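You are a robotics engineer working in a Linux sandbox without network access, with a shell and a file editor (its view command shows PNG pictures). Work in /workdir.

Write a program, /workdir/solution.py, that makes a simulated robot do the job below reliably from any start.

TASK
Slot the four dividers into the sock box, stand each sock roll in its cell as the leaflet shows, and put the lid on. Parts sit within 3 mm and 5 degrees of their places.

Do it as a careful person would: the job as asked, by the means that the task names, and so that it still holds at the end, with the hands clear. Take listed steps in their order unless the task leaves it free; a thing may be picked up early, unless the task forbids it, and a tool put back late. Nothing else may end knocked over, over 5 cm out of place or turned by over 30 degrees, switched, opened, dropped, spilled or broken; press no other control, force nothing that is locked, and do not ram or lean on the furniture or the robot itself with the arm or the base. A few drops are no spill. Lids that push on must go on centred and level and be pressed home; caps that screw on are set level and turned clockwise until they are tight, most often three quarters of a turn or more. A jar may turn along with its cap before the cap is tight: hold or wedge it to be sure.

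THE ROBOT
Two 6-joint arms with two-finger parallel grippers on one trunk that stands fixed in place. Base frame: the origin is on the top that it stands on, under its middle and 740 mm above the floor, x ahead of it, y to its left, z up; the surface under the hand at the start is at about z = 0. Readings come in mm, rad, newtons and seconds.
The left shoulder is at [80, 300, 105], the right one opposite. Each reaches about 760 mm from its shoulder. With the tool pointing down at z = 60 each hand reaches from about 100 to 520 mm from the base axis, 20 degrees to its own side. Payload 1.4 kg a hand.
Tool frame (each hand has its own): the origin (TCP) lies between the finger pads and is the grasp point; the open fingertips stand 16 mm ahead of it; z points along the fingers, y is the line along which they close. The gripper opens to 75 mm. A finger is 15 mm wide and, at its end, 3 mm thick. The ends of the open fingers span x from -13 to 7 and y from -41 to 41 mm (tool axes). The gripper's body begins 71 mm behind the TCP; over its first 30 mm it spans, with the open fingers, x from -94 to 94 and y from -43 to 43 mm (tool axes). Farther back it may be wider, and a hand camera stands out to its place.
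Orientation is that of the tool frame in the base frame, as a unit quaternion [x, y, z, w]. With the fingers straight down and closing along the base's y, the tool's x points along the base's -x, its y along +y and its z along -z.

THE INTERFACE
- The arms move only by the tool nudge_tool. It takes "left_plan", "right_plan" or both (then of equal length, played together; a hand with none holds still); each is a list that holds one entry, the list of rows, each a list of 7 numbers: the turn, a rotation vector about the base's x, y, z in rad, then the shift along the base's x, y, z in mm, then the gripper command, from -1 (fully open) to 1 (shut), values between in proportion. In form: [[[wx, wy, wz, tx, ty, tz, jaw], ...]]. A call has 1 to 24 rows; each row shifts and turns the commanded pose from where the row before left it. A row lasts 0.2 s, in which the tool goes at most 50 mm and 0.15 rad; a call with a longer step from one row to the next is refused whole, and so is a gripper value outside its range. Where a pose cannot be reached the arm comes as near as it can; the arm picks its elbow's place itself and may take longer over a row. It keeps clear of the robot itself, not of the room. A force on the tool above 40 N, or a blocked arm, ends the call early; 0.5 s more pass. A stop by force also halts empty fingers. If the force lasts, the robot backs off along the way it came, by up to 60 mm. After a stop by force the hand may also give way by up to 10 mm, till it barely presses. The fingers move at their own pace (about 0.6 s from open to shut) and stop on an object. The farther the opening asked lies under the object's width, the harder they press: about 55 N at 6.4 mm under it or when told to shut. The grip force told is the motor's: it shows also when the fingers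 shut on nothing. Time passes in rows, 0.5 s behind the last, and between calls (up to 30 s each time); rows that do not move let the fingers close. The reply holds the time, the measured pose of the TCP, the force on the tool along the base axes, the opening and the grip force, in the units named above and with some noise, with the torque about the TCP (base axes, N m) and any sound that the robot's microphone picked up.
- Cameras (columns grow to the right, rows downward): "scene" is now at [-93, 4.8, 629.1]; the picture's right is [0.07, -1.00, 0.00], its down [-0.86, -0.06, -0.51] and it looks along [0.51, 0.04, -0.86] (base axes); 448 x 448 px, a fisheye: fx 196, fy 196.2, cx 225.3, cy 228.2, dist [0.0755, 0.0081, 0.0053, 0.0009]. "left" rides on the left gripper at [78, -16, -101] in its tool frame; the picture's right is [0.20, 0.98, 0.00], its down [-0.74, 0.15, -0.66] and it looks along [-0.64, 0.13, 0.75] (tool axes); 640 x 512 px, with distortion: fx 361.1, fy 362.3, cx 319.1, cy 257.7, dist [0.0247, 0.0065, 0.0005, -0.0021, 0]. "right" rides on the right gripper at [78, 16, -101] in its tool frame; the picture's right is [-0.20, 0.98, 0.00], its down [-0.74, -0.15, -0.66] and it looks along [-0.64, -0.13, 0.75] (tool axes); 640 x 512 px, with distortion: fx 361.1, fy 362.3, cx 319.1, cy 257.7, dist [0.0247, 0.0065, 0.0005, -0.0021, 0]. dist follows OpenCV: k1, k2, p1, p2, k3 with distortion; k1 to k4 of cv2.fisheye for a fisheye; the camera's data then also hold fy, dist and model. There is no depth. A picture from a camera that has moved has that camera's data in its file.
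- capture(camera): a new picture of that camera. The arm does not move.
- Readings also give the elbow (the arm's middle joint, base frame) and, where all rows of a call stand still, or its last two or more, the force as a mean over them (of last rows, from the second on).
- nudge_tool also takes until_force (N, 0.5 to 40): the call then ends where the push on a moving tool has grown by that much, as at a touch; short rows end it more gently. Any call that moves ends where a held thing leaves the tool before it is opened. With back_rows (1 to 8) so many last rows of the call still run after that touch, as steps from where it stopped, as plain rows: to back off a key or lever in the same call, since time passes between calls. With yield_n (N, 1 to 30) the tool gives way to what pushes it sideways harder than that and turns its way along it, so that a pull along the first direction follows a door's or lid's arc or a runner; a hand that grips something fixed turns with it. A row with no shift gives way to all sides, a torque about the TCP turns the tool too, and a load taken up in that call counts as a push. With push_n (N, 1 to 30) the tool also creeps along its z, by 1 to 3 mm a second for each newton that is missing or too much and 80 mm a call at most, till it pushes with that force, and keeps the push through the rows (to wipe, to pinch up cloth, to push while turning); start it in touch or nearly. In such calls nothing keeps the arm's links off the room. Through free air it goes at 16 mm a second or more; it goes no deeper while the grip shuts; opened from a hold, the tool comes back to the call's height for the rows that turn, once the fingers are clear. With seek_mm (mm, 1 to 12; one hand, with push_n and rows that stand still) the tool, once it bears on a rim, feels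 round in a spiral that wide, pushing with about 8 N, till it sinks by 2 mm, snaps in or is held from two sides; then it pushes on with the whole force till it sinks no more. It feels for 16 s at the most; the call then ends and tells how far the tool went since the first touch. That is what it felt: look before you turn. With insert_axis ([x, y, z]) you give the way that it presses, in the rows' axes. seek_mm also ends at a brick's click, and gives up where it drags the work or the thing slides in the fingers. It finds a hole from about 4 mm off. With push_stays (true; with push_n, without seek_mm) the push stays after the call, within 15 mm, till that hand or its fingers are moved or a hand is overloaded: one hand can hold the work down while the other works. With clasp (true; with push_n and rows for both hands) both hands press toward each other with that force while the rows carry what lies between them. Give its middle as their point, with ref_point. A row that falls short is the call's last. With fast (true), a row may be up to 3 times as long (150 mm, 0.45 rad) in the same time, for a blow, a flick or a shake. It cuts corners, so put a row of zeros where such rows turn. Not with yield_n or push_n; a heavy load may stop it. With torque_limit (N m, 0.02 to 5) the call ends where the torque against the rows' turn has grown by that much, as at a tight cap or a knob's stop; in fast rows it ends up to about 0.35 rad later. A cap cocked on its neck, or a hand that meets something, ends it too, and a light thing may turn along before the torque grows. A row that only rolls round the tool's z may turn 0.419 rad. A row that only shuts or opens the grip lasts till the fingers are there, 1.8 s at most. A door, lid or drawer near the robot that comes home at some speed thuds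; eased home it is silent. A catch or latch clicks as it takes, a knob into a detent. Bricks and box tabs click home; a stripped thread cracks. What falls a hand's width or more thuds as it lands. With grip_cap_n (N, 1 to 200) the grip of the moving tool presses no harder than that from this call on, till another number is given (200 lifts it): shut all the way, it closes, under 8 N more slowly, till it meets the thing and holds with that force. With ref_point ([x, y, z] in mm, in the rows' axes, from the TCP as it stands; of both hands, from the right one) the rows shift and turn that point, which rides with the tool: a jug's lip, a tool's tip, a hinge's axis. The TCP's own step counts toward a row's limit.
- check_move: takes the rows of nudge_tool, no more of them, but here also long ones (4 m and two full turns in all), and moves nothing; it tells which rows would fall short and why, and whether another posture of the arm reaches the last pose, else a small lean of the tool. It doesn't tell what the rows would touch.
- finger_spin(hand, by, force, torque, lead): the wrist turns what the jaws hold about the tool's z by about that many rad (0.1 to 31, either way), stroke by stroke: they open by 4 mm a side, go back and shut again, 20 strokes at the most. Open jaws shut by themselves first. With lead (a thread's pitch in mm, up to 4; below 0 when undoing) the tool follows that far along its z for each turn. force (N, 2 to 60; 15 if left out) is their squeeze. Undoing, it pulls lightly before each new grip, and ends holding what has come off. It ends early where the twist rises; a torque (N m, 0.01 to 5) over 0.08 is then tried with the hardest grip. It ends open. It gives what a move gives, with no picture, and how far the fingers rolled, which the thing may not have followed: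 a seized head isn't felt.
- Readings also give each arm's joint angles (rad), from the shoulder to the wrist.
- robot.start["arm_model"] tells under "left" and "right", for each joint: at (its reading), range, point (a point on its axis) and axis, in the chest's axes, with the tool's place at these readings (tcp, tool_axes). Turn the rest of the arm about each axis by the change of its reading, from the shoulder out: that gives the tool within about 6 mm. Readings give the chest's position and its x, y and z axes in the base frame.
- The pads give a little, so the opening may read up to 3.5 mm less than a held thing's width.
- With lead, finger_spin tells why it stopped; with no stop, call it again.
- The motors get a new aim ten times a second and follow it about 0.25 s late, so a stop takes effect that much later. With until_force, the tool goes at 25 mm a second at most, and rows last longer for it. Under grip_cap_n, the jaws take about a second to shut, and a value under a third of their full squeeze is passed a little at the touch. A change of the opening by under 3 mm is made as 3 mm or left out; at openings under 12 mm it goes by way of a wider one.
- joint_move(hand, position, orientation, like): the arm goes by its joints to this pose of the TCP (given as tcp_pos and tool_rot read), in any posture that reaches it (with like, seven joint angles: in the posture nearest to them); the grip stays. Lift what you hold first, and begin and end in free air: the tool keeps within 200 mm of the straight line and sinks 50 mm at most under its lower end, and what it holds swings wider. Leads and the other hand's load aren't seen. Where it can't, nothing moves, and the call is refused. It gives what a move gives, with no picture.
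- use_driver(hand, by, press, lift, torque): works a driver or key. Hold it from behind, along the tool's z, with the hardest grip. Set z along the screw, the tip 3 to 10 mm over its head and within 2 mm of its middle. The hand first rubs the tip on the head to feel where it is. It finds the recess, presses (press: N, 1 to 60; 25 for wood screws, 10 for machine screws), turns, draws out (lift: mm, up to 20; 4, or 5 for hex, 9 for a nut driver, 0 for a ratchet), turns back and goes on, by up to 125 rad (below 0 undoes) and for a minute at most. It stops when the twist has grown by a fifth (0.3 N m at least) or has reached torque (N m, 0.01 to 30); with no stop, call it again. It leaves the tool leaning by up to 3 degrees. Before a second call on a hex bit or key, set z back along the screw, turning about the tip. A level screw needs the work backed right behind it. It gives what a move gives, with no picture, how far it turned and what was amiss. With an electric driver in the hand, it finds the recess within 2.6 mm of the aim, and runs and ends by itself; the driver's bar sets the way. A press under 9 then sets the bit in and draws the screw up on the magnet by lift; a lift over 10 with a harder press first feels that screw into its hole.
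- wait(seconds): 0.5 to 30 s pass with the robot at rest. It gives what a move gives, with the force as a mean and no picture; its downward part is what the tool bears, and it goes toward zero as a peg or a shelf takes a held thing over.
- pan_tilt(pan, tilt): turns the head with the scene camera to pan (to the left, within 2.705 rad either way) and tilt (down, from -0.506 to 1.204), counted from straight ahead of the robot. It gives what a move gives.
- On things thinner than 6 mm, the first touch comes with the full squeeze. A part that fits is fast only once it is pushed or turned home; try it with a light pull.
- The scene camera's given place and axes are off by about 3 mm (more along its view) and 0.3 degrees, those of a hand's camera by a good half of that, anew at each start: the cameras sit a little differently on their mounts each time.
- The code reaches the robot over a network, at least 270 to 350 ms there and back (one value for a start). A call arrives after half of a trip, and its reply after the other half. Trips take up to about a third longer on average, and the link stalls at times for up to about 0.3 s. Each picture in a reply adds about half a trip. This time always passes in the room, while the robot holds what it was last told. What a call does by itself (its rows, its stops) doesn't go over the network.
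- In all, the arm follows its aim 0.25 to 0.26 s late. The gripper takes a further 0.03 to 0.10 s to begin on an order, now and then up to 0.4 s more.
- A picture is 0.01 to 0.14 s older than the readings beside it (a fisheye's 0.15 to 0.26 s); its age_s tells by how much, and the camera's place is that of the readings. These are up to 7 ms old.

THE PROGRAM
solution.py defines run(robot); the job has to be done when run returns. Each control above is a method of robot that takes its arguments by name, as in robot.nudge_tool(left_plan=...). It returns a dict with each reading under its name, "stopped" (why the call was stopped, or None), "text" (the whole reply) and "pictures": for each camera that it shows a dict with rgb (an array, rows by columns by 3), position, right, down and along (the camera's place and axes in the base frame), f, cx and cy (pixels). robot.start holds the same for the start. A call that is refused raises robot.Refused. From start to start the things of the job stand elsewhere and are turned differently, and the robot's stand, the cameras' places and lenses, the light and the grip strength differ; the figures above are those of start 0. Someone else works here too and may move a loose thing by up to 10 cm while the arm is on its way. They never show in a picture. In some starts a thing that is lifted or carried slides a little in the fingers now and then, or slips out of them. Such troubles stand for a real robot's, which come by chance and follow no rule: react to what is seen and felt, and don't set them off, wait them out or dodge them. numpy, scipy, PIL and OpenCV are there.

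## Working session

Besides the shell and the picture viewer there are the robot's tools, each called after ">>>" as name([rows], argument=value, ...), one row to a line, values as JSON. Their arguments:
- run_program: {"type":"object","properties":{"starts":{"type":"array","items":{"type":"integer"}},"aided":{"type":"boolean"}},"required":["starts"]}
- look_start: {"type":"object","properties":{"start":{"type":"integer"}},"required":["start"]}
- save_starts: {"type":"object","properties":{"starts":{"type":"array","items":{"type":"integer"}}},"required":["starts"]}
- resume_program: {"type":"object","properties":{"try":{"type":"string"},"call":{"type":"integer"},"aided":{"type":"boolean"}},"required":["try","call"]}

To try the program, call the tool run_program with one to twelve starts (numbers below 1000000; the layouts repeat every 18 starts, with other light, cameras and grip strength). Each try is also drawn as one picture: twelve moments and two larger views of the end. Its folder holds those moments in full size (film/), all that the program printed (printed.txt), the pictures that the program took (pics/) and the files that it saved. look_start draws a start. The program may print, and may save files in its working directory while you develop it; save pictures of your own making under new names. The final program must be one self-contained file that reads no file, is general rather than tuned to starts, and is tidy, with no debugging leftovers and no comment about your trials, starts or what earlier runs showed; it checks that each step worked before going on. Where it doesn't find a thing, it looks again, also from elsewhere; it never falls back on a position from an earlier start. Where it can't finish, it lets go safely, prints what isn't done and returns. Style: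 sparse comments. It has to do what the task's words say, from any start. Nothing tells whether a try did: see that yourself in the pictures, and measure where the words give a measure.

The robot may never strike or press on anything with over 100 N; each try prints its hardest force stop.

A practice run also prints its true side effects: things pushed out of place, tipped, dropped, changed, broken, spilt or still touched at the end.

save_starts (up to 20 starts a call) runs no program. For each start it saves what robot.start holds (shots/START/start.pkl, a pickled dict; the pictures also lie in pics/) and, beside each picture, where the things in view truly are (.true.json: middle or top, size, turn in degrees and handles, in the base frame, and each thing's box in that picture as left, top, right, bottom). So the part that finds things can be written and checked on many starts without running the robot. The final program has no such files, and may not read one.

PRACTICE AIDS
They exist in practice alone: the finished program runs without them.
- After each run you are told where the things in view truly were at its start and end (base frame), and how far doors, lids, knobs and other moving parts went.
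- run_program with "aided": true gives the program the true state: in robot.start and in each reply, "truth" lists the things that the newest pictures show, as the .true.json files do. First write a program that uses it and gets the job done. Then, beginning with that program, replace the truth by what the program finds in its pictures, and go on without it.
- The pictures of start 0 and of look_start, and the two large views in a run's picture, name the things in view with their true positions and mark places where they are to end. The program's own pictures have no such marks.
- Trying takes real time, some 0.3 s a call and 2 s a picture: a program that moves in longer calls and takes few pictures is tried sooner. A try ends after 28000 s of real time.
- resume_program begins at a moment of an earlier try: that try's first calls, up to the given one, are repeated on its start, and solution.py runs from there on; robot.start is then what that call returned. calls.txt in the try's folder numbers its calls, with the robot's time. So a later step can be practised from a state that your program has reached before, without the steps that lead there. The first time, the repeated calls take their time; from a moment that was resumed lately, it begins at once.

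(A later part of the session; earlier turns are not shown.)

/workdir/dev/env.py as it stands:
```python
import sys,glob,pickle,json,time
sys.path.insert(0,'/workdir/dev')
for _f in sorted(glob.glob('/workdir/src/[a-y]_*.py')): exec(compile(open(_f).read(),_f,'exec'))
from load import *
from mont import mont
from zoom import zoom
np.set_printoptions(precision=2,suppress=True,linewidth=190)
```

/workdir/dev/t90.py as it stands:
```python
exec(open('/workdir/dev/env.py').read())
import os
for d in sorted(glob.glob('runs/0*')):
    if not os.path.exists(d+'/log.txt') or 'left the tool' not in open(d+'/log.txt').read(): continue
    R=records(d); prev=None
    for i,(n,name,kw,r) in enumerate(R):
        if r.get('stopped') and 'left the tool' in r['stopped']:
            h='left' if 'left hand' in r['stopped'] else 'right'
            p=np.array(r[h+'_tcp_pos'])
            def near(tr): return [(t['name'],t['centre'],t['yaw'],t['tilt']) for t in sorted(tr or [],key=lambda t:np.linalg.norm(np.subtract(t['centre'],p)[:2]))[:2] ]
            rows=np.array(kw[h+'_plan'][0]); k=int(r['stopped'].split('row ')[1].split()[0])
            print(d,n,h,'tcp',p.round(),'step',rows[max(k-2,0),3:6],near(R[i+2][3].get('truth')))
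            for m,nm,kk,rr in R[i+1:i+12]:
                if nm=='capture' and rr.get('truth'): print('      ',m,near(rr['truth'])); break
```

>>> run_program(starts=[149,167,137,138,139,140,141,142,143,144,145,146], aided=true)

```text
start 149: the program ran to its end; ended at 1465 s after 720 calls; force stops 0; side effects: none; picture: runs/044_start149/film.png
truly, at the start (base frame, mm): long divider middle [132.0, 479.0, 24.0], turned -103.0 degrees; short divider middle [194.0, 490.0, 32.0], turned -90.0 degrees; long divider middle [373.0, 509.0, 24.0], turned -86.0 degrees; short divider middle [228.0, 490.0, 32.0], turned -90.0 degrees; black sock roll middle [490.0, 12.0, 32.0], turned 55.0 degrees; grey sock roll middle [324.0, -44.0, 32.0], turned 80.0 degrees; white sock roll middle [512.0, 174.0, 32.0], turned 68.0 degrees; blue sock roll middle [146.0, -34.0, 32.0], turned -108.0 degrees; green sock roll middle [383.0, -206.0, 32.0], turned -154.0 degrees; teal sock roll middle [331.0, -125.0, 32.0], turned 62.0 degrees; red sock roll middle [484.0, -106.0, 32.0], turned 32.0 degrees; yellow sock roll middle [59.0, 156.0, 32.0], turned -88.0 degrees; pink sock roll middle [463.0, -284.0, 32.0], turned 171.0 degrees; sock box lid middle [556.0, 549.0, 18.0], turned 10.0 degrees; sock box middle [325.0, 180.0, 40.0], turned -90.0 degrees; leaflet middle [674.0, 120.0, 133.0], turned -90.0 degrees
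truly, at the end (base frame, mm): long divider middle [288.0, 181.0, 30.0], turned 90.0 degrees; short divider middle [326.0, 137.0, 30.0], turned 180.0 degrees; long divider middle [362.0, 181.0, 30.0], turned 90.0 degrees; short divider middle [326.0, 225.0, 30.0], turned -180.0 degrees; black sock roll middle [398.0, 268.0, 38.0], turned 130.0 degrees; grey sock roll middle [400.0, 180.0, 38.0], turned 140.0 degrees; white sock roll middle [401.0, 90.0, 38.0], turned 68.0 degrees; blue sock roll middle [325.0, 268.0, 38.0], turned -78.0 degrees; green sock roll middle [325.0, 180.0, 38.0], turned -19.0 degrees; teal sock roll middle [326.0, 91.0, 38.0], turned 77.0 degrees; red sock roll middle [251.0, 269.0, 38.0], turned 138.0 degrees; yellow sock roll middle [251.0, 180.0, 38.0], turned -13.0 degrees; pink sock roll middle [251.0, 91.0, 38.0], turned -8.0 degrees; sock box lid middle [325.0, 180.0, 92.0], turned -90.0 degrees
checked 14 calls 720

start 167: the program ran to its end; ended at 1582 s after 792 calls; force stops 0; side effects: none; picture: runs/044_start167/film.png
truly, at the start (base frame, mm): long divider middle [132.0, 479.0, 24.0], turned -103.0 degrees; short divider middle [194.0, 490.0, 32.0], turned -90.0 degrees; long divider middle [373.0, 509.0, 24.0], turned -86.0 degrees; short divider middle [228.0, 490.0, 32.0], turned -90.0 degrees; black sock roll middle [490.0, 12.0, 32.0], turned 55.0 degrees; grey sock roll middle [324.0, -44.0, 32.0], turned 80.0 degrees; white sock roll middle [512.0, 174.0, 32.0], turned 68.0 degrees; blue sock roll middle [146.0, -34.0, 32.0], turned -108.0 degrees; green sock roll middle [383.0, -206.0, 32.0], turned -154.0 degrees; teal sock roll middle [331.0, -125.0, 32.0], turned 62.0 degrees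; red sock roll middle [484.0, -106.0, 32.0], turned 32.0 degrees; yellow sock roll middle [59.0, 156.0, 32.0], turned -88.0 degrees; pink sock roll middle [463.0, -284.0, 32.0], turned 171.0 degrees; sock box lid middle [556.0, 549.0, 18.0], turned 10.0 degrees; sock box middle [325.0, 180.0, 40.0], turned -90.0 degrees; leaflet middle [674.0, 120.0, 133.0], turned -90.0 degrees
truly, at the end (base frame, mm): long divider middle [288.0, 181.0, 30.0], turned 90.0 degrees; short divider middle [326.0, 225.0, 30.0], turned -180.0 degrees; long divider middle [362.0, 181.0, 30.0], turned 90.0 degrees; short divider middle [325.0, 137.0, 30.0], turned 180.0 degrees; black sock roll middle [398.0, 268.0, 38.0], turned 130.0 degrees; grey sock roll middle [400.0, 180.0, 38.0], turned 141.0 degrees; white sock roll middle [401.0, 91.0, 38.0], turned 68.0 degrees; blue sock roll middle [325.0, 268.0, 38.0], turned -78.0 degrees; green sock roll middle [325.0, 180.0, 38.0], turned -19.0 degrees; teal sock roll middle [326.0, 92.0, 38.0], turned 77.0 degrees; red sock roll middle [250.0, 269.0, 38.0], turned 167.0 degrees; yellow sock roll middle [251.0, 180.0, 38.0], turned -13.0 degrees; pink sock roll middle [252.0, 91.0, 38.0], turned 74.0 degrees; sock box lid middle [325.0, 180.0, 92.0], turned -90.0 degrees
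Setback: the pink roll is not where it was
checked 14 calls 792

start 137: the program ran to its end; ended at 1409 s after 698 calls; force stops 0; side effects: none; picture: runs/044_start137/film.png
truly, at the start (base frame, mm): long divider middle [346.0, 539.0, 24.0], turned -84.0 degrees; short divider middle [194.0, 540.0, 32.0], turned -90.0 degrees; long divider middle [296.0, 540.0, 32.0], turned -90.0 degrees; short divider middle [228.0, 540.0, 32.0], turned -90.0 degrees; black sock roll middle [185.0, 2.0, 32.0], turned 30.0 degrees; grey sock roll middle [143.0, 143.0, 32.0], turned 52.0 degrees; white sock roll middle [492.0, 205.0, 32.0], turned 101.0 degrees; blue sock roll middle [276.0, 24.0, 32.0], turned -54.0 degrees; green sock roll middle [426.0, -205.0, 32.0], turned 54.0 degrees; teal sock roll middle [264.0, -136.0, 32.0], turned 127.0 degrees; red sock roll middle [127.0, -218.0, 32.0], turned -57.0 degrees; yellow sock roll middle [86.0, -90.0, 32.0], turned -78.0 degrees; pink sock roll middle [425.0, -120.0, 32.0], turned 94.0 degrees; sock box lid middle [524.0, 545.0, 18.0], turned 85.0 degrees; sock box middle [325.0, 230.0, 40.0], turned -90.0 degrees; leaflet middle [659.0, 146.0, 133.0], turned -90.0 degrees
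truly, at the end (base frame, mm): long divider middle [289.0, 230.0, 30.0], turned 90.0 degrees; short divider middle [326.0, 186.0, 30.0], turned 180.0 degrees; long divider middle [363.0, 230.0, 30.0], turned 90.0 degrees; short divider middle [326.0, 274.0, 30.0], turned 180.0 degrees; black sock roll middle [399.0, 319.0, 38.0], turned 121.0 degrees; grey sock roll middle [400.0, 230.0, 38.0], turned 81.0 degrees; white sock roll middle [401.0, 142.0, 38.0], turned 71.0 degrees; blue sock roll middle [326.0, 319.0, 38.0], turned -38.0 degrees; green sock roll middle [325.0, 230.0, 38.0], turned 174.0 degrees; teal sock roll middle [325.0, 143.0, 38.0], turned 143.0 degrees; red sock roll middle [251.0, 319.0, 38.0], turned 124.0 degrees; yellow sock roll middle [250.0, 229.0, 38.0], turned 12.0 degrees; pink sock roll middle [251.0, 142.0, 38.0], turned -160.0 degrees; sock box lid middle [325.0, 230.0, 92.0], turned 90.0 degrees
checked 14 calls 698

start 138: the program ran to its end; ended at 1629 s after 787 calls; force stops 0; side effects: none; picture: runs/044_start138/film.png
truly, at the start (base frame, mm): long divider middle [262.0, 490.0, 32.0], turned -90.0 degrees; short divider middle [194.0, 490.0, 32.0], turned -90.0 degrees; long divider middle [157.0, 491.0, 24.0], turned -92.0 degrees; short divider middle [228.0, 490.0, 32.0], turned -90.0 degrees; black sock roll middle [293.0, -5.0, 32.0], turned 154.0 degrees; grey sock roll middle [362.0, -195.0, 32.0], turned -162.0 degrees; white sock roll middle [464.0, 2.0, 32.0], turned 94.0 degrees; blue sock roll middle [386.0, -300.0, 32.0], turned -34.0 degrees; green sock roll middle [521.0, -259.0, 32.0], turned -139.0 degrees; teal sock roll middle [246.0, -116.0, 32.0], turned 81.0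 degrees; red sock roll middle [498.0, 267.0, 32.0], turned 111.0 degrees; yellow sock roll middle [329.0, -96.0, 32.0], turned -103.0 degrees; pink sock roll middle [494.0, -117.0, 32.0], turned -122.0 degrees; sock box lid middle [590.0, 507.0, 18.0], turned 84.0 degrees; sock box middle [325.0, 180.0, 40.0], turned -90.0 degrees; leaflet middle [674.0, 120.0, 133.0], turned -90.0 degrees
truly, at the end (base frame, mm): long divider middle [288.0, 180.0, 30.0], turned 90.0 degrees; short divider middle [325.0, 136.0, 30.0], turned -180.0 degrees; long divider middle [362.0, 180.0, 30.0], turned 90.0 degrees; short divider middle [325.0, 224.0, 30.0], turned -180.0 degrees; black sock roll middle [399.0, 267.0, 38.0], turned -87.0 degrees; grey sock roll middle [400.0, 181.0, 38.0], turned -101.0 degrees; white sock roll middle [401.0, 92.0, 38.0], turned 124.0 degrees; blue sock roll middle [326.0, 267.0, 38.0], turned 132.0 degrees; green sock roll middle [325.0, 180.0, 38.0], turned 27.0 degrees; teal sock roll middle [326.0, 91.0, 38.0], turned 97.0 degrees; red sock roll middle [252.0, 268.0, 38.0], turned 126.0 degrees; yellow sock roll middle [252.0, 180.0, 38.0], turned -42.0 degrees; pink sock roll middle [252.0, 93.0, 38.0], turned 75.0 degrees; sock box lid middle [325.0, 180.0, 92.0], turned 90.0 degrees
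Setback: the box lid is not in the fingers
checked 14 calls 787

start 139: the program ran to its end; ended at 319 s after 150 calls; force stops 0; side effects: none; picture: runs/044_start139/film.png
truly, at the start (base frame, mm): long divider middle [138.0, 542.0, 24.0], turned -95.0 degrees; short divider middle [194.0, 590.0, 32.0], turned -90.0 degrees; long divider middle [334.0, 623.0, 24.0], turned -84.0 degrees; short divider middle [228.0, 590.0, 32.0], turned -90.0 degrees; black sock roll middle [237.0, -58.0, 32.0], turned -150.0 degrees; grey sock roll middle [111.0, -71.0, 32.0], turned 86.0 degrees; white sock roll middle [446.0, 74.0, 32.0], turned -89.0 degrees; blue sock roll middle [360.0, -131.0, 32.0], turned 72.0 degrees; green sock roll middle [581.0, -108.0, 32.0], turned -8.0 degrees; teal sock roll middle [212.0, 85.0, 32.0], turned 91.0 degrees; red sock roll middle [492.0, 152.0, 32.0], turned 2.0 degrees; yellow sock roll middle [328.0, 50.0, 32.0], turned 86.0 degrees; pink sock roll middle [490.0, -241.0, 32.0], turned 104.0 degrees; sock box lid middle [578.0, 638.0, 18.0], turned -139.0 degrees; sock box middle [325.0, 280.0, 40.0], turned -90.0 degrees; leaflet middle [648.0, 196.0, 133.0], turned -91.0 degrees
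truly, at the end (base frame, mm): long divider middle [362.0, 280.0, 30.0], turned 90.0 degrees; short divider middle [194.0, 590.0, 32.0], turned -90.0 degrees; long divider middle [333.0, 609.0, 6.0], turned -90.0 degrees; short divider middle [228.0, 590.0, 32.0], turned -90.0 degrees; black sock roll middle [237.0, -58.0, 32.0], turned -150.0 degrees; grey sock roll middle [111.0, -71.0, 32.0], turned 86.0 degrees; white sock roll middle [446.0, 74.0, 32.0], turned -89.0 degrees; blue sock roll middle [360.0, -131.0, 32.0], turned 72.0 degrees; green sock roll middle [581.0, -108.0, 32.0], turned -8.0 degrees; teal sock roll middle [212.0, 85.0, 32.0], turned 91.0 degrees; red sock roll middle [492.0, 152.0, 32.0], turned 2.0 degrees; yellow sock roll middle [328.0, 50.0, 32.0], turned 86.0 degrees; pink sock roll middle [490.0, -241.0, 32.0], turned 104.0 degrees; sock box lid middle [578.0, 638.0, 18.0], turned -139.0 degrees
Setback: left arm stopped: stopped in row 4 (left hand): the held thing left the tool; the commanded pose is now the measured one
Setback: the long divider has slipped out and is not seen
Setback: the long divider was not found
Setback: the long divider was not found
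Setback: the long divider was not found
Setback: the long divider was not found
GIVEN UP 1
checked 1 calls 150

start 140: the program ran to its end; ended at 1329 s after 679 calls; force stops 0; side effects: none; picture: runs/044_start140/film.png
truly, at the start (base frame, mm): long divider middle [262.0, 540.0, 32.0], turned -90.0 degrees; short divider middle [194.0, 540.0, 32.0], turned -90.0 degrees; long divider middle [304.0, 535.0, 32.0], turned -85.0 degrees; short divider middle [228.0, 540.0, 32.0], turned -90.0 degrees; black sock roll middle [76.0, -110.0, 32.0], turned -137.0 degrees; grey sock roll middle [108.0, 81.0, 32.0], turned 9.0 degrees; white sock roll middle [369.0, -121.0, 32.0], turned 33.0 degrees; blue sock roll middle [201.0, 4.0, 32.0], turned -144.0 degrees; green sock roll middle [487.0, -216.0, 32.0], turned -130.0 degrees; teal sock roll middle [387.0, -12.0, 32.0], turned -133.0 degrees; red sock roll middle [503.0, 192.0, 32.0], turned -5.0 degrees; yellow sock roll middle [204.0, -86.0, 32.0], turned -48.0 degrees; pink sock roll middle [482.0, 115.0, 32.0], turned 87.0 degrees; sock box lid middle [517.0, 628.0, 18.0], turned 34.0 degrees; sock box middle [325.0, 230.0, 40.0], turned -90.0 degrees; leaflet middle [660.0, 157.0, 133.0], turned -87.0 degrees
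truly, at the end (base frame, mm): long divider middle [363.0, 231.0, 30.0], turned 90.0 degrees; short divider middle [326.0, 187.0, 30.0], turned 180.0 degrees; long divider middle [289.0, 231.0, 30.0], turned 90.0 degrees; short divider middle [326.0, 275.0, 30.0], turned 180.0 degrees; black sock roll middle [399.0, 319.0, 38.0], turned 14.0 degrees; grey sock roll middle [401.0, 228.0, 38.0], turned 84.0 degrees; white sock roll middle [399.0, 141.0, 38.0], turned 63.0 degrees; blue sock roll middle [325.0, 317.0, 38.0], turned -38.0 degrees; green sock roll middle [324.0, 230.0, 38.0], turned 35.0 degrees; teal sock roll middle [325.0, 143.0, 38.0], turned -133.0 degrees; red sock roll middle [252.0, 319.0, 38.0], turned 26.0 degrees; yellow sock roll middle [252.0, 230.0, 38.0], turned 16.0 degrees; pink sock roll middle [252.0, 142.0, 38.0], turned 87.0 degrees; sock box lid middle [326.0, 230.0, 92.0], turned -90.0 degrees
Setback: the yellow roll is not where it was
checked 14 calls 679

start 141: the program ran to its end; ended at 3184 s after 1628 calls; force stops 0; side effects: none; picture: runs/044_start141/film.png
truly, at the start (base frame, mm): long divider middle [157.0, 405.0, 24.0], turned -86.0 degrees; short divider middle [194.0, 390.0, 32.0], turned -90.0 degrees; long divider middle [336.0, 369.0, 24.0], turned -91.0 degrees; short divider middle [228.0, 390.0, 32.0], turned -90.0 degrees; black sock roll middle [296.0, -205.0, 32.0], turned -151.0 degrees; grey sock roll middle [606.0, -298.0, 32.0], turned 142.0 degrees; white sock roll middle [316.0, -321.0, 32.0], turned 142.0 degrees; blue sock roll middle [460.0, -338.0, 32.0], turned 119.0 degrees; green sock roll middle [460.0, -131.0, 32.0], turned 101.0 degrees; teal sock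 roll middle [243.0, -108.0, 32.0], turned 99.0 degrees; red sock roll middle [503.0, 113.0, 32.0], turned 26.0 degrees; yellow sock roll middle [26.0, -136.0, 32.0], turned 26.0 degrees; pink sock roll middle [159.0, 70.0, 32.0], turned 161.0 degrees; sock box lid middle [527.0, 430.0, 18.0], turned 100.0 degrees; sock box middle [325.0, 80.0, 40.0], turned -90.0 degrees; leaflet middle [674.0, 20.0, 133.0], turned -90.0 degrees
truly, at the end (base frame, mm): long divider middle [289.0, 81.0, 30.0], turned 90.0 degrees; short divider middle [326.0, 125.0, 30.0], turned 180.0 degrees; long divider middle [363.0, 81.0, 30.0], turned 90.0 degrees; short divider middle [326.0, 37.0, 30.0], turned 180.0 degrees; black sock roll middle [399.0, 169.0, 38.0], turned -91.0 degrees; grey sock roll middle [399.0, 79.0, 38.0], turned -7.0 degrees; white sock roll middle [399.0, -7.0, 38.0], turned -82.0 degrees; blue sock roll middle [324.0, 169.0, 38.0], turned -60.0 degrees; green sock roll middle [325.0, 81.0, 38.0], turned -123.0 degrees; teal sock roll middle [326.0, -8.0, 38.0], turned 129.0 degrees; red sock roll middle [251.0, 167.0, 38.0], turned 56.0 degrees; yellow sock roll middle [252.0, 80.0, 38.0], turned 131.0 degrees; pink sock roll middle [252.0, -8.0, 38.0], turned 162.0 degrees; sock box lid middle [325.0, 80.0, 92.0], turned 90.0 degrees
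Setback: the long divider does not go into its place
Setback: the long divider does not go into its place
Setback: the long divider does not go into its place
checked 14 calls 1628

start 142: the program ran to its end; ended at 1723 s after 818 calls; force stops 0; side effects: none; picture: runs/044_start142/film.png
truly, at the start (base frame, mm): long divider middle [532.0, 444.0, 32.0], turned -135.0 degrees; short divider middle [484.0, 492.0, 32.0], turned -135.0 degrees; long divider middle [613.0, 428.0, 24.0], turned -119.0 degrees; short divider middle [508.0, 468.0, 32.0], turned -135.0 degrees; black sock roll middle [108.0, 87.0, 32.0], turned -92.0 degrees; grey sock roll middle [-61.0, -71.0, 32.0], turned -18.0 degrees; white sock roll middle [288.0, -30.0, 32.0], turned 155.0 degrees; blue sock roll middle [364.0, -90.0, 32.0], turned -143.0 degrees; green sock roll middle [221.0, -79.0, 32.0], turned 65.0 degrees; teal sock roll middle [201.0, -198.0, 32.0], turned 18.0 degrees; red sock roll middle [565.0, 136.0, 32.0], turned -159.0 degrees; yellow sock roll middle [20.0, 169.0, 32.0], turned 74.0 degrees; pink sock roll middle [123.0, -160.0, 32.0], turned 179.0 degrees; sock box lid middle [783.0, 250.0, 18.0], turned -20.0 degrees; leaflet middle [498.0, -181.0, 133.0], turned -134.0 degrees; sock box middle [357.0, 180.0, 40.0], turned -135.0 degrees
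truly, at the end (base frame, mm): long divider middle [385.0, 155.0, 30.0], turned -135.0 degrees; short divider middle [327.0, 150.0, 30.0], turned 135.0 degrees; long divider middle [332.0, 207.0, 30.0], turned -135.0 degrees; short divider middle [390.0, 212.0, 30.0], turned 135.0 degrees; black sock roll middle [470.0, 190.0, 38.0], turned -2.0 degrees; grey sock roll middle [410.0, 128.0, 38.0], turned 163.0 degrees; white sock roll middle [347.0, 66.0, 38.0], turned -159.0 degrees; blue sock roll middle [419.0, 243.0, 38.0], turned -83.0 degrees; green sock roll middle [358.0, 181.0, 38.0], turned 126.0 degrees; teal sock roll middle [295.0, 118.0, 38.0], turned 18.0 degrees; red sock roll middle [367.0, 294.0, 38.0], turned -159.0 degrees; yellow sock roll middle [306.0, 232.0, 38.0], turned 75.0 degrees; pink sock roll middle [244.0, 169.0, 38.0], turned -151.0 degrees; sock box lid middle [357.0, 180.0, 92.0], turned -135.0 degrees
Setback: the box lid is not where it was
checked 14 calls 818

start 143: the program ran to its end; ended at 767 s after 385 calls; force stops 0; side effects: none; picture: runs/044_start143/film.png
truly, at the start (base frame, mm): long divider middle [262.0, 580.0, 32.0], turned -90.0 degrees; short divider middle [194.0, 590.0, 32.0], turned -90.0 degrees; long divider middle [327.0, 594.0, 24.0], turned -91.0 degrees; short divider middle [228.0, 590.0, 32.0], turned -90.0 degrees; black sock roll middle [296.0, -39.0, 32.0], turned -79.0 degrees; grey sock roll middle [218.0, -90.0, 32.0], turned 119.0 degrees; white sock roll middle [502.0, 199.0, 32.0], turned -99.0 degrees; blue sock roll middle [370.0, -199.0, 32.0], turned -148.0 degrees; green sock roll middle [493.0, -82.0, 32.0], turned -79.0 degrees; teal sock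 roll middle [267.0, 93.0, 32.0], turned 153.0 degrees; red sock roll middle [385.0, 24.0, 32.0], turned -103.0 degrees; yellow sock roll middle [145.0, 239.0, 32.0], turned 23.0 degrees; pink sock roll middle [80.0, 97.0, 32.0], turned -115.0 degrees; sock box lid middle [490.0, 688.0, 18.0], turned -83.0 degrees; sock box middle [325.0, 280.0, 40.0], turned -90.0 degrees; leaflet middle [667.0, 194.0, 133.0], turned -92.0 degrees
truly, at the end (base frame, mm): long divider middle [362.0, 280.0, 30.0], turned 90.0 degrees; short divider middle [325.0, 236.0, 30.0], turned 180.0 degrees; long divider middle [288.0, 280.0, 30.0], turned -90.0 degrees; short divider middle [159.0, 540.0, 9.0], turned -136.0 degrees; black sock roll middle [296.0, -39.0, 32.0], turned -79.0 degrees; grey sock roll middle [218.0, -90.0, 32.0], turned 119.0 degrees; white sock roll middle [502.0, 199.0, 32.0], turned -99.0 degrees; blue sock roll middle [370.0, -199.0, 32.0], turned -148.0 degrees; green sock roll middle [493.0, -82.0, 32.0], turned -79.0 degrees; teal sock roll middle [267.0, 93.0, 32.0], turned 153.0 degrees; red sock roll middle [385.0, 24.0, 32.0], turned -103.0 degrees; yellow sock roll middle [145.0, 239.0, 32.0], turned 23.0 degrees; pink sock roll middle [80.0, 97.0, 32.0], turned -115.0 degrees; sock box lid middle [490.0, 688.0, 18.0], turned -83.0 degrees
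Setback: left arm stopped: stopped in row 13 (left hand): the held thing left the tool; the commanded pose is now the measured one
Setback: the short divider has slipped out and is not seen
Setback: the short divider was not found
Setback: the short divider was not found
Setback: the short divider was not found
Setback: the short divider was not found
GIVEN UP 3
checked 3 calls 385

start 144: the program ran to its end; ended at 1301 s after 674 calls; force stops 0; side effects: none; picture: runs/044_start144/film.png
truly, at the start (base frame, mm): long divider middle [343.0, 561.0, 24.0], turned -97.0 degrees; short divider middle [194.0, 590.0, 32.0], turned -90.0 degrees; long divider middle [308.0, 587.0, 32.0], turned -90.0 degrees; short divider middle [228.0, 590.0, 32.0], turned -90.0 degrees; black sock roll middle [381.0, -106.0, 32.0], turned 164.0 degrees; grey sock roll middle [108.0, -95.0, 32.0], turned -12.0 degrees; white sock roll middle [511.0, 271.0, 32.0], turned 48.0 degrees; blue sock roll middle [340.0, 82.0, 32.0], turned 107.0 degrees; green sock roll middle [481.0, 101.0, 32.0], turned -173.0 degrees; teal sock roll middle [128.0, 141.0, 32.0], turned 153.0 degrees; red sock roll middle [331.0, -13.0, 32.0], turned 38.0 degrees; yellow sock roll middle [529.0, -90.0, 32.0], turned 135.0 degrees; pink sock roll middle [442.0, -182.0, 32.0], turned -91.0 degrees; sock box lid middle [552.0, 682.0, 18.0], turned -12.0 degrees; sock box middle [325.0, 280.0, 40.0], turned -90.0 degrees; leaflet middle [670.0, 206.0, 133.0], turned -92.0 degrees
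truly, at the end (base frame, mm): long divider middle [289.0, 281.0, 30.0], turned -90.0 degrees; short divider middle [326.0, 325.0, 30.0], turned 180.0 degrees; long divider middle [363.0, 281.0, 30.0], turned 90.0 degrees; short divider middle [326.0, 236.0, 30.0], turned 180.0 degrees; black sock roll middle [399.0, 368.0, 38.0], turned -61.0 degrees; grey sock roll middle [400.0, 279.0, 38.0], turned 78.0 degrees; white sock roll middle [400.0, 190.0, 38.0], turned 3.0 degrees; blue sock roll middle [325.0, 369.0, 38.0], turned -148.0 degrees; green sock roll middle [326.0, 280.0, 38.0], turned -143.0 degrees; teal sock roll middle [325.0, 192.0, 38.0], turned 153.0 degrees; red sock roll middle [252.0, 369.0, 38.0], turned 98.0 degrees; yellow sock roll middle [251.0, 280.0, 38.0], turned -104.0 degrees; pink sock roll middle [251.0, 192.0, 38.0], turned 15.0 degrees; sock box lid middle [326.0, 279.0, 92.0], turned -90.0 degrees
checked 14 calls 674

start 145: the program ran to its end; ended at 1774 s after 871 calls; force stops 0; side effects: none; picture: runs/044_start145/film.png
truly, at the start (base frame, mm): long divider middle [324.0, 433.0, 24.0], turned -89.0 degrees; short divider middle [194.0, 390.0, 32.0], turned -90.0 degrees; long divider middle [296.0, 390.0, 32.0], turned -90.0 degrees; short divider middle [228.0, 390.0, 32.0], turned -90.0 degrees; black sock roll middle [116.0, -93.0, 32.0], turned 47.0 degrees; grey sock roll middle [119.0, 73.0, 32.0], turned 40.0 degrees; white sock roll middle [563.0, -268.0, 32.0], turned 83.0 degrees; blue sock roll middle [194.0, -439.0, 32.0], turned -82.0 degrees; green sock roll middle [276.0, -404.0, 32.0], turned 30.0 degrees; teal sock roll middle [507.0, 100.0, 32.0], turned 170.0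 degrees; red sock roll middle [455.0, -216.0, 32.0], turned -162.0 degrees; yellow sock roll middle [357.0, -210.0, 32.0], turned 72.0 degrees; pink sock roll middle [349.0, -117.0, 32.0], turned -59.0 degrees; sock box lid middle [481.0, 429.0, 18.0], turned -91.0 degrees; sock box middle [325.0, 80.0, 40.0], turned -90.0 degrees; leaflet middle [678.0, 22.0, 133.0], turned -90.0 degrees
truly, at the end (base frame, mm): long divider middle [288.0, 81.0, 30.0], turned 90.0 degrees; short divider middle [326.0, 124.0, 30.0], turned 180.0 degrees; long divider middle [362.0, 81.0, 30.0], turned 90.0 degrees; short divider middle [326.0, 37.0, 30.0], turned -180.0 degrees; black sock roll middle [399.0, 168.0, 38.0], turned 167.0 degrees; grey sock roll middle [399.0, 79.0, 38.0], turned 101.0 degrees; white sock roll middle [401.0, -8.0, 38.0], turned -172.0 degrees; blue sock roll middle [325.0, 168.0, 38.0], turned 85.0 degrees; green sock roll middle [325.0, 79.0, 38.0], turned -87.0 degrees; teal sock roll middle [325.0, -8.0, 38.0], turned 155.0 degrees; red sock roll middle [251.0, 168.0, 38.0], turned 5.0 degrees; yellow sock roll middle [252.0, 80.0, 38.0], turned 133.0 degrees; pink sock roll middle [252.0, -9.0, 38.0], turned 0.0 degrees; sock box lid middle [325.0, 80.0, 92.0], turned -90.0 degrees
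checked 14 calls 871

start 146: the program ran to its end; ended at 1488 s after 752 calls; force stops 0; side effects: none; picture: runs/044_start146/film.png
truly, at the start (base frame, mm): long divider middle [329.0, 642.0, 24.0], turned -87.0 degrees; short divider middle [194.0, 590.0, 32.0], turned -90.0 degrees; long divider middle [296.0, 590.0, 32.0], turned -90.0 degrees; short divider middle [228.0, 590.0, 32.0], turned -90.0 degrees; black sock roll middle [126.0, 54.0, 32.0], turned 146.0 degrees; grey sock roll middle [48.0, -146.0, 32.0], turned 95.0 degrees; white sock roll middle [360.0, 61.0, 32.0], turned 29.0 degrees; blue sock roll middle [440.0, -52.0, 32.0], turned -151.0 degrees; green sock roll middle [454.0, 94.0, 32.0], turned 84.0 degrees; teal sock roll middle [488.0, 24.0, 32.0], turned -102.0 degrees; red sock roll middle [283.0, -167.0, 32.0], turned 86.0 degrees; yellow sock roll middle [114.0, 172.0, 32.0], turned -163.0 degrees; pink sock roll middle [452.0, -188.0, 32.0], turned 161.0 degrees; sock box lid middle [498.0, 611.0, 18.0], turned 85.0 degrees; sock box middle [325.0, 280.0, 40.0], turned -90.0 degrees; leaflet middle [665.0, 238.0, 133.0], turned -90.0 degrees
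truly, at the end (base frame, mm): long divider middle [288.0, 280.0, 30.0], turned 90.0 degrees; short divider middle [325.0, 236.0, 30.0], turned 180.0 degrees; long divider middle [362.0, 280.0, 30.0], turned 90.0 degrees; short divider middle [325.0, 324.0, 30.0], turned 180.0 degrees; black sock roll middle [397.0, 367.0, 38.0], turned -124.0 degrees; grey sock roll middle [399.0, 281.0, 38.0], turned -160.0 degrees; white sock roll middle [399.0, 192.0, 38.0], turned 14.0 degrees; blue sock roll middle [325.0, 369.0, 38.0], turned -60.0 degrees; green sock roll middle [326.0, 280.0, 38.0], turned 115.0 degrees; teal sock roll middle [325.0, 192.0, 38.0], turned -118.0 degrees; red sock roll middle [251.0, 368.0, 38.0], turned 162.0 degrees; yellow sock roll middle [252.0, 280.0, 38.0], turned -134.0 degrees; pink sock roll middle [252.0, 193.0, 38.0], turned -19.0 degrees; sock box lid middle [325.0, 280.0, 92.0], turned 90.0 degrees
checked 14 calls 752
```

```bash
cd /workdir; python3 dev/t90.py 2>&1 | cut -c1-260; grep -n "TROUBLE\|CHECK" runs/044_start141/log.txt | head -20 | cut -c1-200
```

```text
runs/022_start36 129 left tcp [197. 512. 105.] step [-0.  -0.1  9.7] [('short divider', [194.0, 586.0, 32.0], -90.0, 0), ('short divider', [228.0, 590.0, 32.0], -90.0, 0)]
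       136 [('short divider', [194.0, 586.0, 32.0], -90.0, 0), ('short divider', [228.0, 590.0, 32.0], -90.0, 0)]
runs/022_start38 124 left tcp [187. 524. 123.] step [ 0.1 -0.1  6.1] [('short divider', [155.0, 588.0, 2.0], -90.0, 90), ('short divider', [228.0, 590.0, 32.0], -90.0, 0)]
       130 [('short divider', [155.0, 588.0, 2.0], -90.0, 90), ('short divider', [228.0, 590.0, 32.0], -90.0, 0)]
runs/030_start34 1370 left tcp [366. 180. 114.] step [-0.6  0.2  0.2] [('sock box', [358.0, 180.0, 40.0], -135.0, 0), ('green sock roll', [358.0, 179.0, 38.0], 125.0, 0)]
       1377 [('green sock roll', [358.0, 179.0, 38.0], 125.0, 0), ('long divider', [384.0, 154.0, 30.0], -135.0, 0)]
runs/036_start81 620 left tcp [453. 608. 118.] step [-0.4 -2.6 16.8] [('sock box lid', [464.0, 600.0, 18.0], -83.0, 0), ('black sock roll', [399.0, 367.0, 38.0], 179.0, 0)]
       627 [('sock box lid', [464.0, 600.0, 18.0], -83.0, 0), ('black sock roll', [399.0, 367.0, 38.0], 179.0, 0)]
runs/037_start106 695 left tcp [416. 224. 165.] step [-14.4  -9.6  -8.9] [('blue sock roll', [420.0, 241.0, 38.0], -83.0, 0), ('short divider', [388.0, 211.0, 30.0], 135.0, 0)]
       702 [('blue sock roll', [420.0, 241.0, 38.0], -83.0, 0), ('short divider', [388.0, 211.0, 30.0], 135.0, 0)]
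runs/037_start87 494 right tcp [ 458. -339.  143.] step [ 0.  -0.   9.2] [('blue sock roll', [468.0, -338.0, 32.0], 126.0, 0), ('green sock roll', [460.0, -131.0, 32.0], 101.0, 0)]
       501 [('blue sock roll', [468.0, -338.0, 32.0], 126.0, 0), ('green sock roll', [460.0, -131.0, 32.0], 101.0, 0)]
runs/037_start92 39 left tcp [347. 345. 121.] step [ 0.   0.3 -0.7] [('long divider', [360.0, 281.0, 30.0], 105.0, 0), ('sock box', [325.0, 280.0, 40.0], -90.0, 0)]
       46 [('long divider', [360.0, 281.0, 30.0], 105.0, 0), ('short divider', [228.0, 590.0, 32.0], -90.0, 0)]
runs/037_start93 247 right tcp [168. -89.  82.] step [-0.1  0.2 -7.6] [('black sock roll', [171.0, -95.0, 32.0], 86.0, 0), ('blue sock roll', [100.0, -55.0, 32.0], 4.0, 0)]
       255 [('black sock roll', [171.0, -95.0, 32.0], 86.0, 0), ('blue sock roll', [100.0, -55.0, 32.0], 4.0, 0)]
runs/041_start120 204 left tcp [357. 422. 201.] step [-0.6 35.2  5.9] [('short divider', [384.0, 366.0, 69.0], -145.0, 87), ('long divider', [451.0, 347.0, 39.0], 131.0, 3)]
       210 [('short divider', [384.0, 366.0, 69.0], -145.0, 87), ('long divider', [451.0, 347.0, 39.0], 131.0, 3)]
runs/042_start125 262 left tcp [286. 315. 146.] step [ 9.3 19.5  3.9] [('long divider', [289.0, 280.0, 30.0], -90.0, 1), ('sock box', [326.0, 280.0, 40.0], -90.0, 0)]
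       269 [('long divider', [289.0, 280.0, 30.0], -90.0, 1), ('short divider', [327.0, 254.0, 62.0], 165.0, 87)]
runs/042_start126 269 left tcp [279. 192. 135.] step [-0.6 -2.9 -0.4] [('short divider', [320.0, 141.0, 2.0], 161.0, 90), ('blue sock roll', [340.0, 81.0, 32.0], 106.0, 0)]
       276 [('short divider', [320.0, 141.0, 2.0], 161.0, 90), ('blue sock roll', [340.0, 81.0, 32.0], 106.0, 0)]
runs/042_start130 36 left tcp [345. 542. 117.] step [-0.   0.  11.2] [('long divider', [316.0, 610.0, 24.0], -88.0, 0), ('long divider', [354.0, 619.0, 24.0], -94.0, 0)]
       42 [('long divider', [316.0, 610.0, 24.0], -88.0, 0), ('long divider', [354.0, 619.0, 24.0], -94.0, 0)]
runs/042_start130 271 left tcp [290. 336. 152.] step [ 7.1 21.9  3.1] [('long divider', [283.0, 281.0, 52.0], -91.0, 4), ('sock box', [320.0, 281.0, 40.0], -91.0, 0)]
       278 [('long divider', [283.0, 281.0, 52.0], -91.0, 4), ('short divider', [321.0, 270.0, 76.0], 179.0, 39)]
runs/044_start139 84 left tcp [290. 530. 134.] step [-13.2  -1.7   2. ] [('short divider', [228.0, 590.0, 32.0], -90.0, 0), ('long divider', [333.0, 609.0, 6.0], -90.0, 80)]
       90 [('short divider', [228.0, 590.0, 32.0], -90.0, 0), ('long divider', [333.0, 609.0, 6.0], -90.0, 80)]
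runs/044_start143 318 left tcp [121. 495. 138.] step [-2.2  0.6 -1. ] [('short divider', [159.0, 540.0, 9.0], -136.0, 93), ('yellow sock roll', [145.0, 239.0, 32.0], 23.0, 0)]
       324 [('short divider', [159.0, 540.0, 9.0], -136.0, 93), ('yellow sock roll', [145.0, 239.0, 32.0], 23.0, 0)]
7:CHECKPOINT call 15 step 0 cpu 5
56:CHECK 70 long divider True [-0.  -0.   0.1] [ 0.  -0.1 -0. ]
57:CHECKPOINT call 70 step 1 cpu 11
347:TROUBLE 345 Trouble('the long divider does not go into its place') attempt:1584/assemble:1559
653:TROUBLE 633 Trouble('the long divider does not go into its place') attempt:1584/assemble:1559
957:TROUBLE 916 Trouble('the long divider does not go into its place') attempt:1584/assemble:1559
1020:CHECK 1001 long divider True [-0.  -0.   0.6] [ 0. -0. -0.]
1021:CHECKPOINT call 1001 step 2 cpu 37
1062:CHECK 1044 short divider True [-0.   0.  -1.6] [-0.   0.2  0. ]
1063:CHECKPOINT call 1044 step 3 cpu 38
1103:CHECK 1086 short divider True [-0.   0.  -1.6] [-0.   0.2  0. ]
1104:CHECKPOINT call 1086 step 4 cpu 39
1125:CHECK 1143 black roll False [4.6 2.7 0. ] [0. 0. 0.]
1136:CHECK 1165 black roll True [0.5 0.5 0. ] [0. 0. 0.]
1137:CHECKPOINT call 1165 step 5 cpu 43
1178:CHECK 1222 grey roll False [-1.2  1.3  0. ] [0. 0. 0.]
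1189:CHECK 1249 grey roll True [-0.5 -0.9  0. ] [0. 0. 0.]
1190:CHECKPOINT call 1249 step 6 cpu 56
1237:CHECK 1313 white roll True [-0.7  1.2  0. ] [0. 0. 0.]
1238:CHECKPOINT call 1313 step 7 cpu 69
```

```bash
cd /workdir && awk '/CHECKPOINT.*step 1 /{f=1} f{print}' runs/044_start141/log.txt | head -90 | cut -c1-200
```

```text
CHECKPOINT call 70 step 1 cpu 11
     choose left long divider [161.4 382.    0. ] none
     choose left long divider [161.4 382.    0. ] none
     choose left long divider [157.  451.8   0. ] cost 29 [-71.4   0.   38.8] (yaw 94 lean 5) (yaw -90 lean 5) t 0.1
     choose left long divider [161.4 382.    0. ] cost 19 [-2.  0. 39.] (yaw 94 lean 0) (yaw 94 lean 0) t 0.1
     choose right long divider [161.4 382.    0. ] none
     choose left long divider [165.7 312.1   0. ] cost 80 [-71.8   0.   38.6] (yaw 94 lean 10) (yaw -90 lean 10) t 0.0
     choose left long divider [161.4 382.    0. ] cost 74 [28.  0. 39.] (yaw 94 lean 0) (yaw -86 lean 0) t 0.1
     choose right long divider [161.4 382.    0. ] none
     choose left long divider [161.4 382.    0. ] cost 19 [-2.  0. 39.] (yaw 94 lean 0) (yaw 94 lean 0) t 0.1
 74 left  take:1213/relay:1308/take:1219 box -- hits   0 share 0.00 strain  0.0 moved [-0.1 -0.1 -0.1] tcp [163.4 356.8 101.9] w 49.9 rolls 5
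     fit take:1213/relay:1308/take:1219: hits 142 share 0.90 strain 0.9 d [-0.  -0.   0.3  1.   0.7  2.7] sd [0.4 0.4 0.1 3.9 0.4 1.9]
     glide 77 take:1213/relay:1308/take:1221/grasp:1228 z 71.7 left [ 0.4 -0.2 -0.   0.2  0.9  0. ] F [-1.2 -3.1 -1.9]
     settle take:1213/relay:1308/take:1221/grasp:1229 calls 0 from [ 0.4 -0.2 -0.   0.2  0.9  0. ] to [ 0.4 -0.2 -0.   0.2  0.9  0. ] F [-1.2 -3.1 -1.9]
     settle take:1213/relay:1308/take:1221/grasp:1231 calls 1 from [-0.2  0.2 -0.1  1.1  0.7 -0.4] to [ 0.2 -0.2 -0.3 -0.4 -0.  -0.3] F [-0.7 -0.6 -3.2]
     glide 82 take:1213/relay:1308/carry:1276/lift:1258 z 56.2 left [-0.1  0.2  0.2 -0.2  0.3  0. ] F [-0.9  2.1 -4.4]
 85 left  take:1213/relay:1308/carry:1278 box -- hits   0 share 0.00 strain  0.0 moved [-0. -0. -0.] tcp [157.4 449.1 135.2] w 3.0 rolls 5
     glide 87 take:1213/relay:1308/carry:1281 z 41.0 left [-0.2  0.   0.1  1.2  0.2  0.8] F [0.  0.  2.1]
     glide 88 take:1213/relay:1308/carry:1281 z 38.8 left [ 0.1  0.1 -0.   0.4  0.6  1.9] F [-2.8  1.5  7.1]
     sink take:1213/relay:1308/carry:1281 left 2.2 F [-2.8  1.5  7.1]
     settle take:1213/relay:1308/carry:1282 calls 6 from [ 0.1  0.1 -0.   0.4  0.6 -1.5] to [ 0.2 -0.1 -0.   0.1 -0.1  0.4] F [-0.8 -2.2 -0.8]
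     choose left long divider [156.8 451.9   0. ] cost 28 [-71.4   0.   38.8] (yaw 94 lean 5) (yaw -90 lean 5) t 0.1
 99 left  take:1219                      box -- hits   0 share 0.00 strain  0.0 moved [-0. -0. -0.] tcp [162.5 357.6  99. ] w 50.1 rolls 5
     fit take:1219: hits 159 share 0.81 strain 0.5 d [-0.   0.  -0.   0.5  0.2  2. ] sd [0.4 0.4 0.1 6.6 0.4 1.9]
     glide 102 take:1221/grasp:1228 z 70.8 left [ 0.1 -0.   0.1  0.4  0.4  1. ] F [ 1.2 -0.8  2.2]
     settle take:1221/grasp:1229 calls 0 from [ 0.1 -0.   0.1  0.4  0.4  1. ] to [ 0.1 -0.   0.1  0.4  0.4  1. ] F [ 1.2 -0.8  2.2]
     settle take:1221/grasp:1231 calls 1 from [ 0.1 -0.1  0.2  0.1 -0.4  1. ] to [ 0.1 -0.   0.  -0.2 -0.4  0.5] F [0.9 0.2 2.6]
     glide 107 slot:1349/lift:1258 z 56.4 left [-0.1  0.1  0.2 -0.9  0.8  0.1] F [ 0.9  1.3 -1.7]
110 left  slot:1352                      box ok hits 102 share 0.74 strain  0.3 moved [ 0.3  0.4 -0.3] tcp [310.3 235.4 134.7] w 3.2 rolls 5
     fit slot:1352: hits 15 share 0.27 strain 0.1 d [ 0.1 -0.3  0.   0.2  0.  -0.1] sd [0.2 1.8 0.2 3.2 0.4 3.4]
112 left  slot:1355                      box ok hits 176 share 0.82 strain  0.6 moved [ 0.4 -0.1  0.2] tcp [272.7 151.8 134.8] w 3.2 rolls 5
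     fit slot:1355: hits 9 share 0.17 strain 0.2 d [ 0.1 -0.3  0.   0.3  0.2 -0. ] sd [0.3 1.9 0.2 3.2 0.5 3.5]
     glide 113 slot:1360 z 129.3 left [ 0.3  0.1 -0.1 -0.2 -1.1  0.2] F [ 5.7 -2.1  1.2]
     glide 114 slot:1360 z 124.3 left [-0.   0.1  0.2 -0.7 -0.  -0.5] F [ 2.7 -1.4  1.8]
     glide 115 slot:1360 z 119.3 left [ 0.1 -0.  -0.1 -0.2 -0.   0.3] F [ 2.4 -0.2  3.4]
     glide 116 slot:1360 z 114.3 left [-0.2  0.2  0.3  0.   1.   0.4] F [0.4 0.3 4.3]
     sink slot:1360 left 75.4 F [0.4 0.3 4.3]
     glide 117 slot:1362 z 109.3 left [-0.1  0.   0.1  0.5  0.2  1. ] F [-1.8  2.3  3.3]
     glide 118 slot:1363 z 109.3 left [ 0.6  0.5  0.6  1.9 -2.6 -1.2] F [ 5.4 -2.   4.5]
     glide 119 slot:1349/lift:1257 z 109.3 left [ 0.3  0.1 -0.6  1.1 -0.7  0. ] F [ 1.8 -0.9  0. ]
     glide 120 slot:1349/lift:1258 z 124.5 left [ 0.  -0.   0.6 -1.  -0.4 -0.8] F [-0.6  0.  -4.1]
122 left  slot:1352                      box ok hits 116 share 0.77 strain  2.2 moved [-0.4 -1.2 -0.1] tcp [310.3 233.2 136.7] w 3.0 rolls 5
     fit slot:1352: hits 15 share 0.27 strain 0.8 d [ 0.2 -0.9  0.1  0.6  0.  -0.1] sd [0.2 1.8 0.2 3.3 0.4 3.4]
124 left  slot:1355                      box ok hits 180 share 0.82 strain  0.9 moved [0.5 1.  0.1] tcp [271.4 152.  135.6] w 3.0 rolls 5
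     fit slot:1355: hits 9 share 0.17 strain 0.3 d [ 0.  -0.1  0.   1.5 -0.3  0.1] sd [0.3 1.8 0.2 2.  0.6 3.4]
     glide 125 slot:1360 z 129.3 left [ 0.1  0.1 -0.1  1.  -0.3  0.5] F [0.2 1.2 1.4]
     glide 126 slot:1360 z 124.4 left [-0.  -0.1  0.1 -0.7 -0.2  0.5] F [ 5.1 -3.2  1.7]
     glide 127 slot:1360 z 119.4 left [-0.   0.1 -0.1  0.4  0.4  0.4] F [ 2.4 -1.   2.7]
     glide 128 slot:1360 z 114.3 left [ 0.1 -0.1 -0.1 -1.  -0.6 -1.3] F [ 1.7 -1.   1.5]
     sink slot:1360 left 73.6 F [ 1.7 -1.   1.5]
     glide 129 slot:1362 z 109.3 left [-0.   0.   0.1  0.4  0.2 -0.3] F [0.2 1.  2.2]
     glide 130 slot:1363 z 109.3 left [ 0.5  0.   0.   0.5  0.1 -0.5] F [-3.4  2.3 -1.8]
     glide 131 slot:1366 z 106.3 left [ 0.1  0.1 -0.1  1.2  0.1  1. ] F [-1.2  1.4  4. ]
132 left  slot:1367                      box ok hits 168 share 0.90 strain  1.9 moved [-0.5 -0.4  0.3] tcp [289.  152.1 107.7] w 3.0 rolls 5
     glide 133 slot:1368 z 103.3 left [ 0.2  0.2 -0.3  0.5 -1.3  0.9] F [ 1.7 -1.   4.2]
     glide 134 slot:1368 z 100.8 left [ 0.1  0.1 -0.   1.   1.  -1.5] F [ 4.  -0.1  3.8]
     glide 135 slot:1368 z 98.3 left [ 0.   0.1 -0.   1.   0.9 -0.1] F [-3.1  3.8  0.7]
     glide 136 slot:1368 z 96.3 left [-0.   0.1 -0.2  1.2  0.9  1.4] F [-0.6  1.7  4.2]
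     sink slot:1368 left 3.5 F [-0.6  1.7  4.2]
     glide 137 slot:1369 z 94.3 left [ 0.1  0.1 -0.1  0.2 -0.2  0.2] F [-0.8  1.   4. ]
     glide 138 slot:1369 z 92.3 left [-0.2  0.   0.2 -0.4 -0.7  0.2] F [-2.5  1.2  2.1]
     glide 139 slot:1369 z 90.3 left [-0.1  0.1  0.2  0.1 -0.4  0.6] F [ 1.8 -1.3  3.5]
     glide 140 slot:1369 z 87.3 left [ 0.1  0.3  0.2 -0.  -0.4  0.8] F [ 2.6 -2.3  3. ]
     glide 141 slot:1369 z 83.3 left [ 0.2  0.4  0.2 -0.3 -0.4 -1.2] F [ 1.1 -0.4  3.2]
     glide 142 slot:1369 z 78.3 left [-0.   0.3  0.   0.3 -0.3 -1.4] F [-3.8  3.7  0. ]
     sink slot:1369 left -17.4 F [-3.8  3.7  0. ]
     glide 143 slot:1369 z 73.3 left [-0.1  0.2 -0.   1.1 -0.3 -1.1] F [1.9 0.6 3.7]
     glide 144 slot:1369 z 68.3 left [-0.1  0.3 -0.   1.4 -0.1  0.3] F [-0.3  2.   4.1]
     glide 145 slot:1369 z 63.3 left [-0.   0.4 -0.   1.5 -0.8  0.6] F [-1.2  1.2  3.9]
     glide 146 slot:1369 z 58.3 left [ 0.1  0.7  0.1  1.6 -1.1 -0.2] F [-1.   0.2  4.2]
     glide 147 slot:1369 z 53.3 left [ 0.3  0.7  0.1  1.8 -1.   2.5] F [ 1.5 -1.6 17.1]
     glide 148 slot:1369 z 48.5 left [ 0.1  0.4  0.1  1.  -0.4  5.1] F [-1.8 -1.2 23.3]
     glide 149 slot:1369 z 46.2 left [-0.2  0.2  0.   0.3  0.5  6.3] F [-0.4 -3.2 26.3]
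     sink slot:1369 left 7.2 F [-0.4 -3.2 26.3]
     glide 150 slot:1349/lift:1256 z 57.8 left [ 0.3  0.1  0.1  0.4 -0.5  0.8] F [-3.2  2.4 -3. ]
     glide 151 slot:1349/lift:1256 z 62.8 left [ 0.   0.1 -0.   0.2 -0.1 -0.2] F [-1.9  2.3 -3.1]
     glide 152 slot:1349/lift:1256 z 67.8 left [ 0.2 -0.  -0.2 -0.6 -0.3 -0.8] F [ 1.4 -1.2 -2.9]
     glide 153 slot:1349/lift:1256 z 72.8 left [-0.1  0.   0.   0.2 -0.1  0.2] F [-2.   2.  -3.2]
     glide 154 slot:1349/lift:1256 z 77.8 left [ 0.  -0.1  0.1 -0.6 -0.6 -0.8] F [ 0.3 -0.5 -3.4]
     glide 155 slot:1349/lift:1256 z 82.8 left [ 0.2  0.2  0.4 -0.4  0.1 -0.5] F [ 0.6 -2.  -2.7]
     glide 156 slot:1349/lift:1256 z 87.8 left [-0.  -0.1  0.3 -1.1 -0.4 -0.6] F [-4.9  3.  -3. ]
     glide 157 slot:1349/lift:1256 z 92.8 left [ 0.2  0.2 -0.2  0.7 -0.1 -0.1] F [ 3.2 -2.  -1.9]
     glide 158 slot:1349/lift:1256 z 97.8 left [-0.1 -0.1  0.2 -1.5  0.5 -0.9] F [-1.5  1.3 -3.4]
     glide 159 slot:1349/lift:1256 z 102.8 left [-0.2 -0.2  0.3 -1.6  0.2 -0.5] F [-0.4  0.7 -3.5]
     glide 160 slot:1349/lift:1257 z 109.3 left [ 0.1 -0.1 -0.  -2.  -0.   0. ] F [ 4.8 -1.8  1.4]
     glide 161 slot:1349/lift:1258 z 124.2 left [-0.1 -0.   0.2 -1.   0.9 -0.8] F [ 0.   2.  -2.8]
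163 left  slot:1352                      box ok hits 107 share 0.76 strain  2.5 moved [ 0.2 -0.8 -0.2] tcp [310.9 234.6 134.8] w 3.0 rolls 5
     fit slot:1352: hits 9 share 0.16 strain 0.3 d [-0.  -0.3  0.   0.2 -0.6  0.1] sd [0.3 2.  0.2 3.3 0.4 3.5]
165 left  slot:1355                      box ok hits 169 share 0.78 strain  0.8 moved [ 0.5  0.9 -0. ] tcp [271.1 151.5 135. ] w 3.0 rolls 5
     fit slot:1355: hits 14 share 0.26 strain 1.0 d [ 0.  -0.4  0.   1.2 -1.3 -0. ] sd [0.3 1.7 0.2 1.3 0.6 3.2]
```

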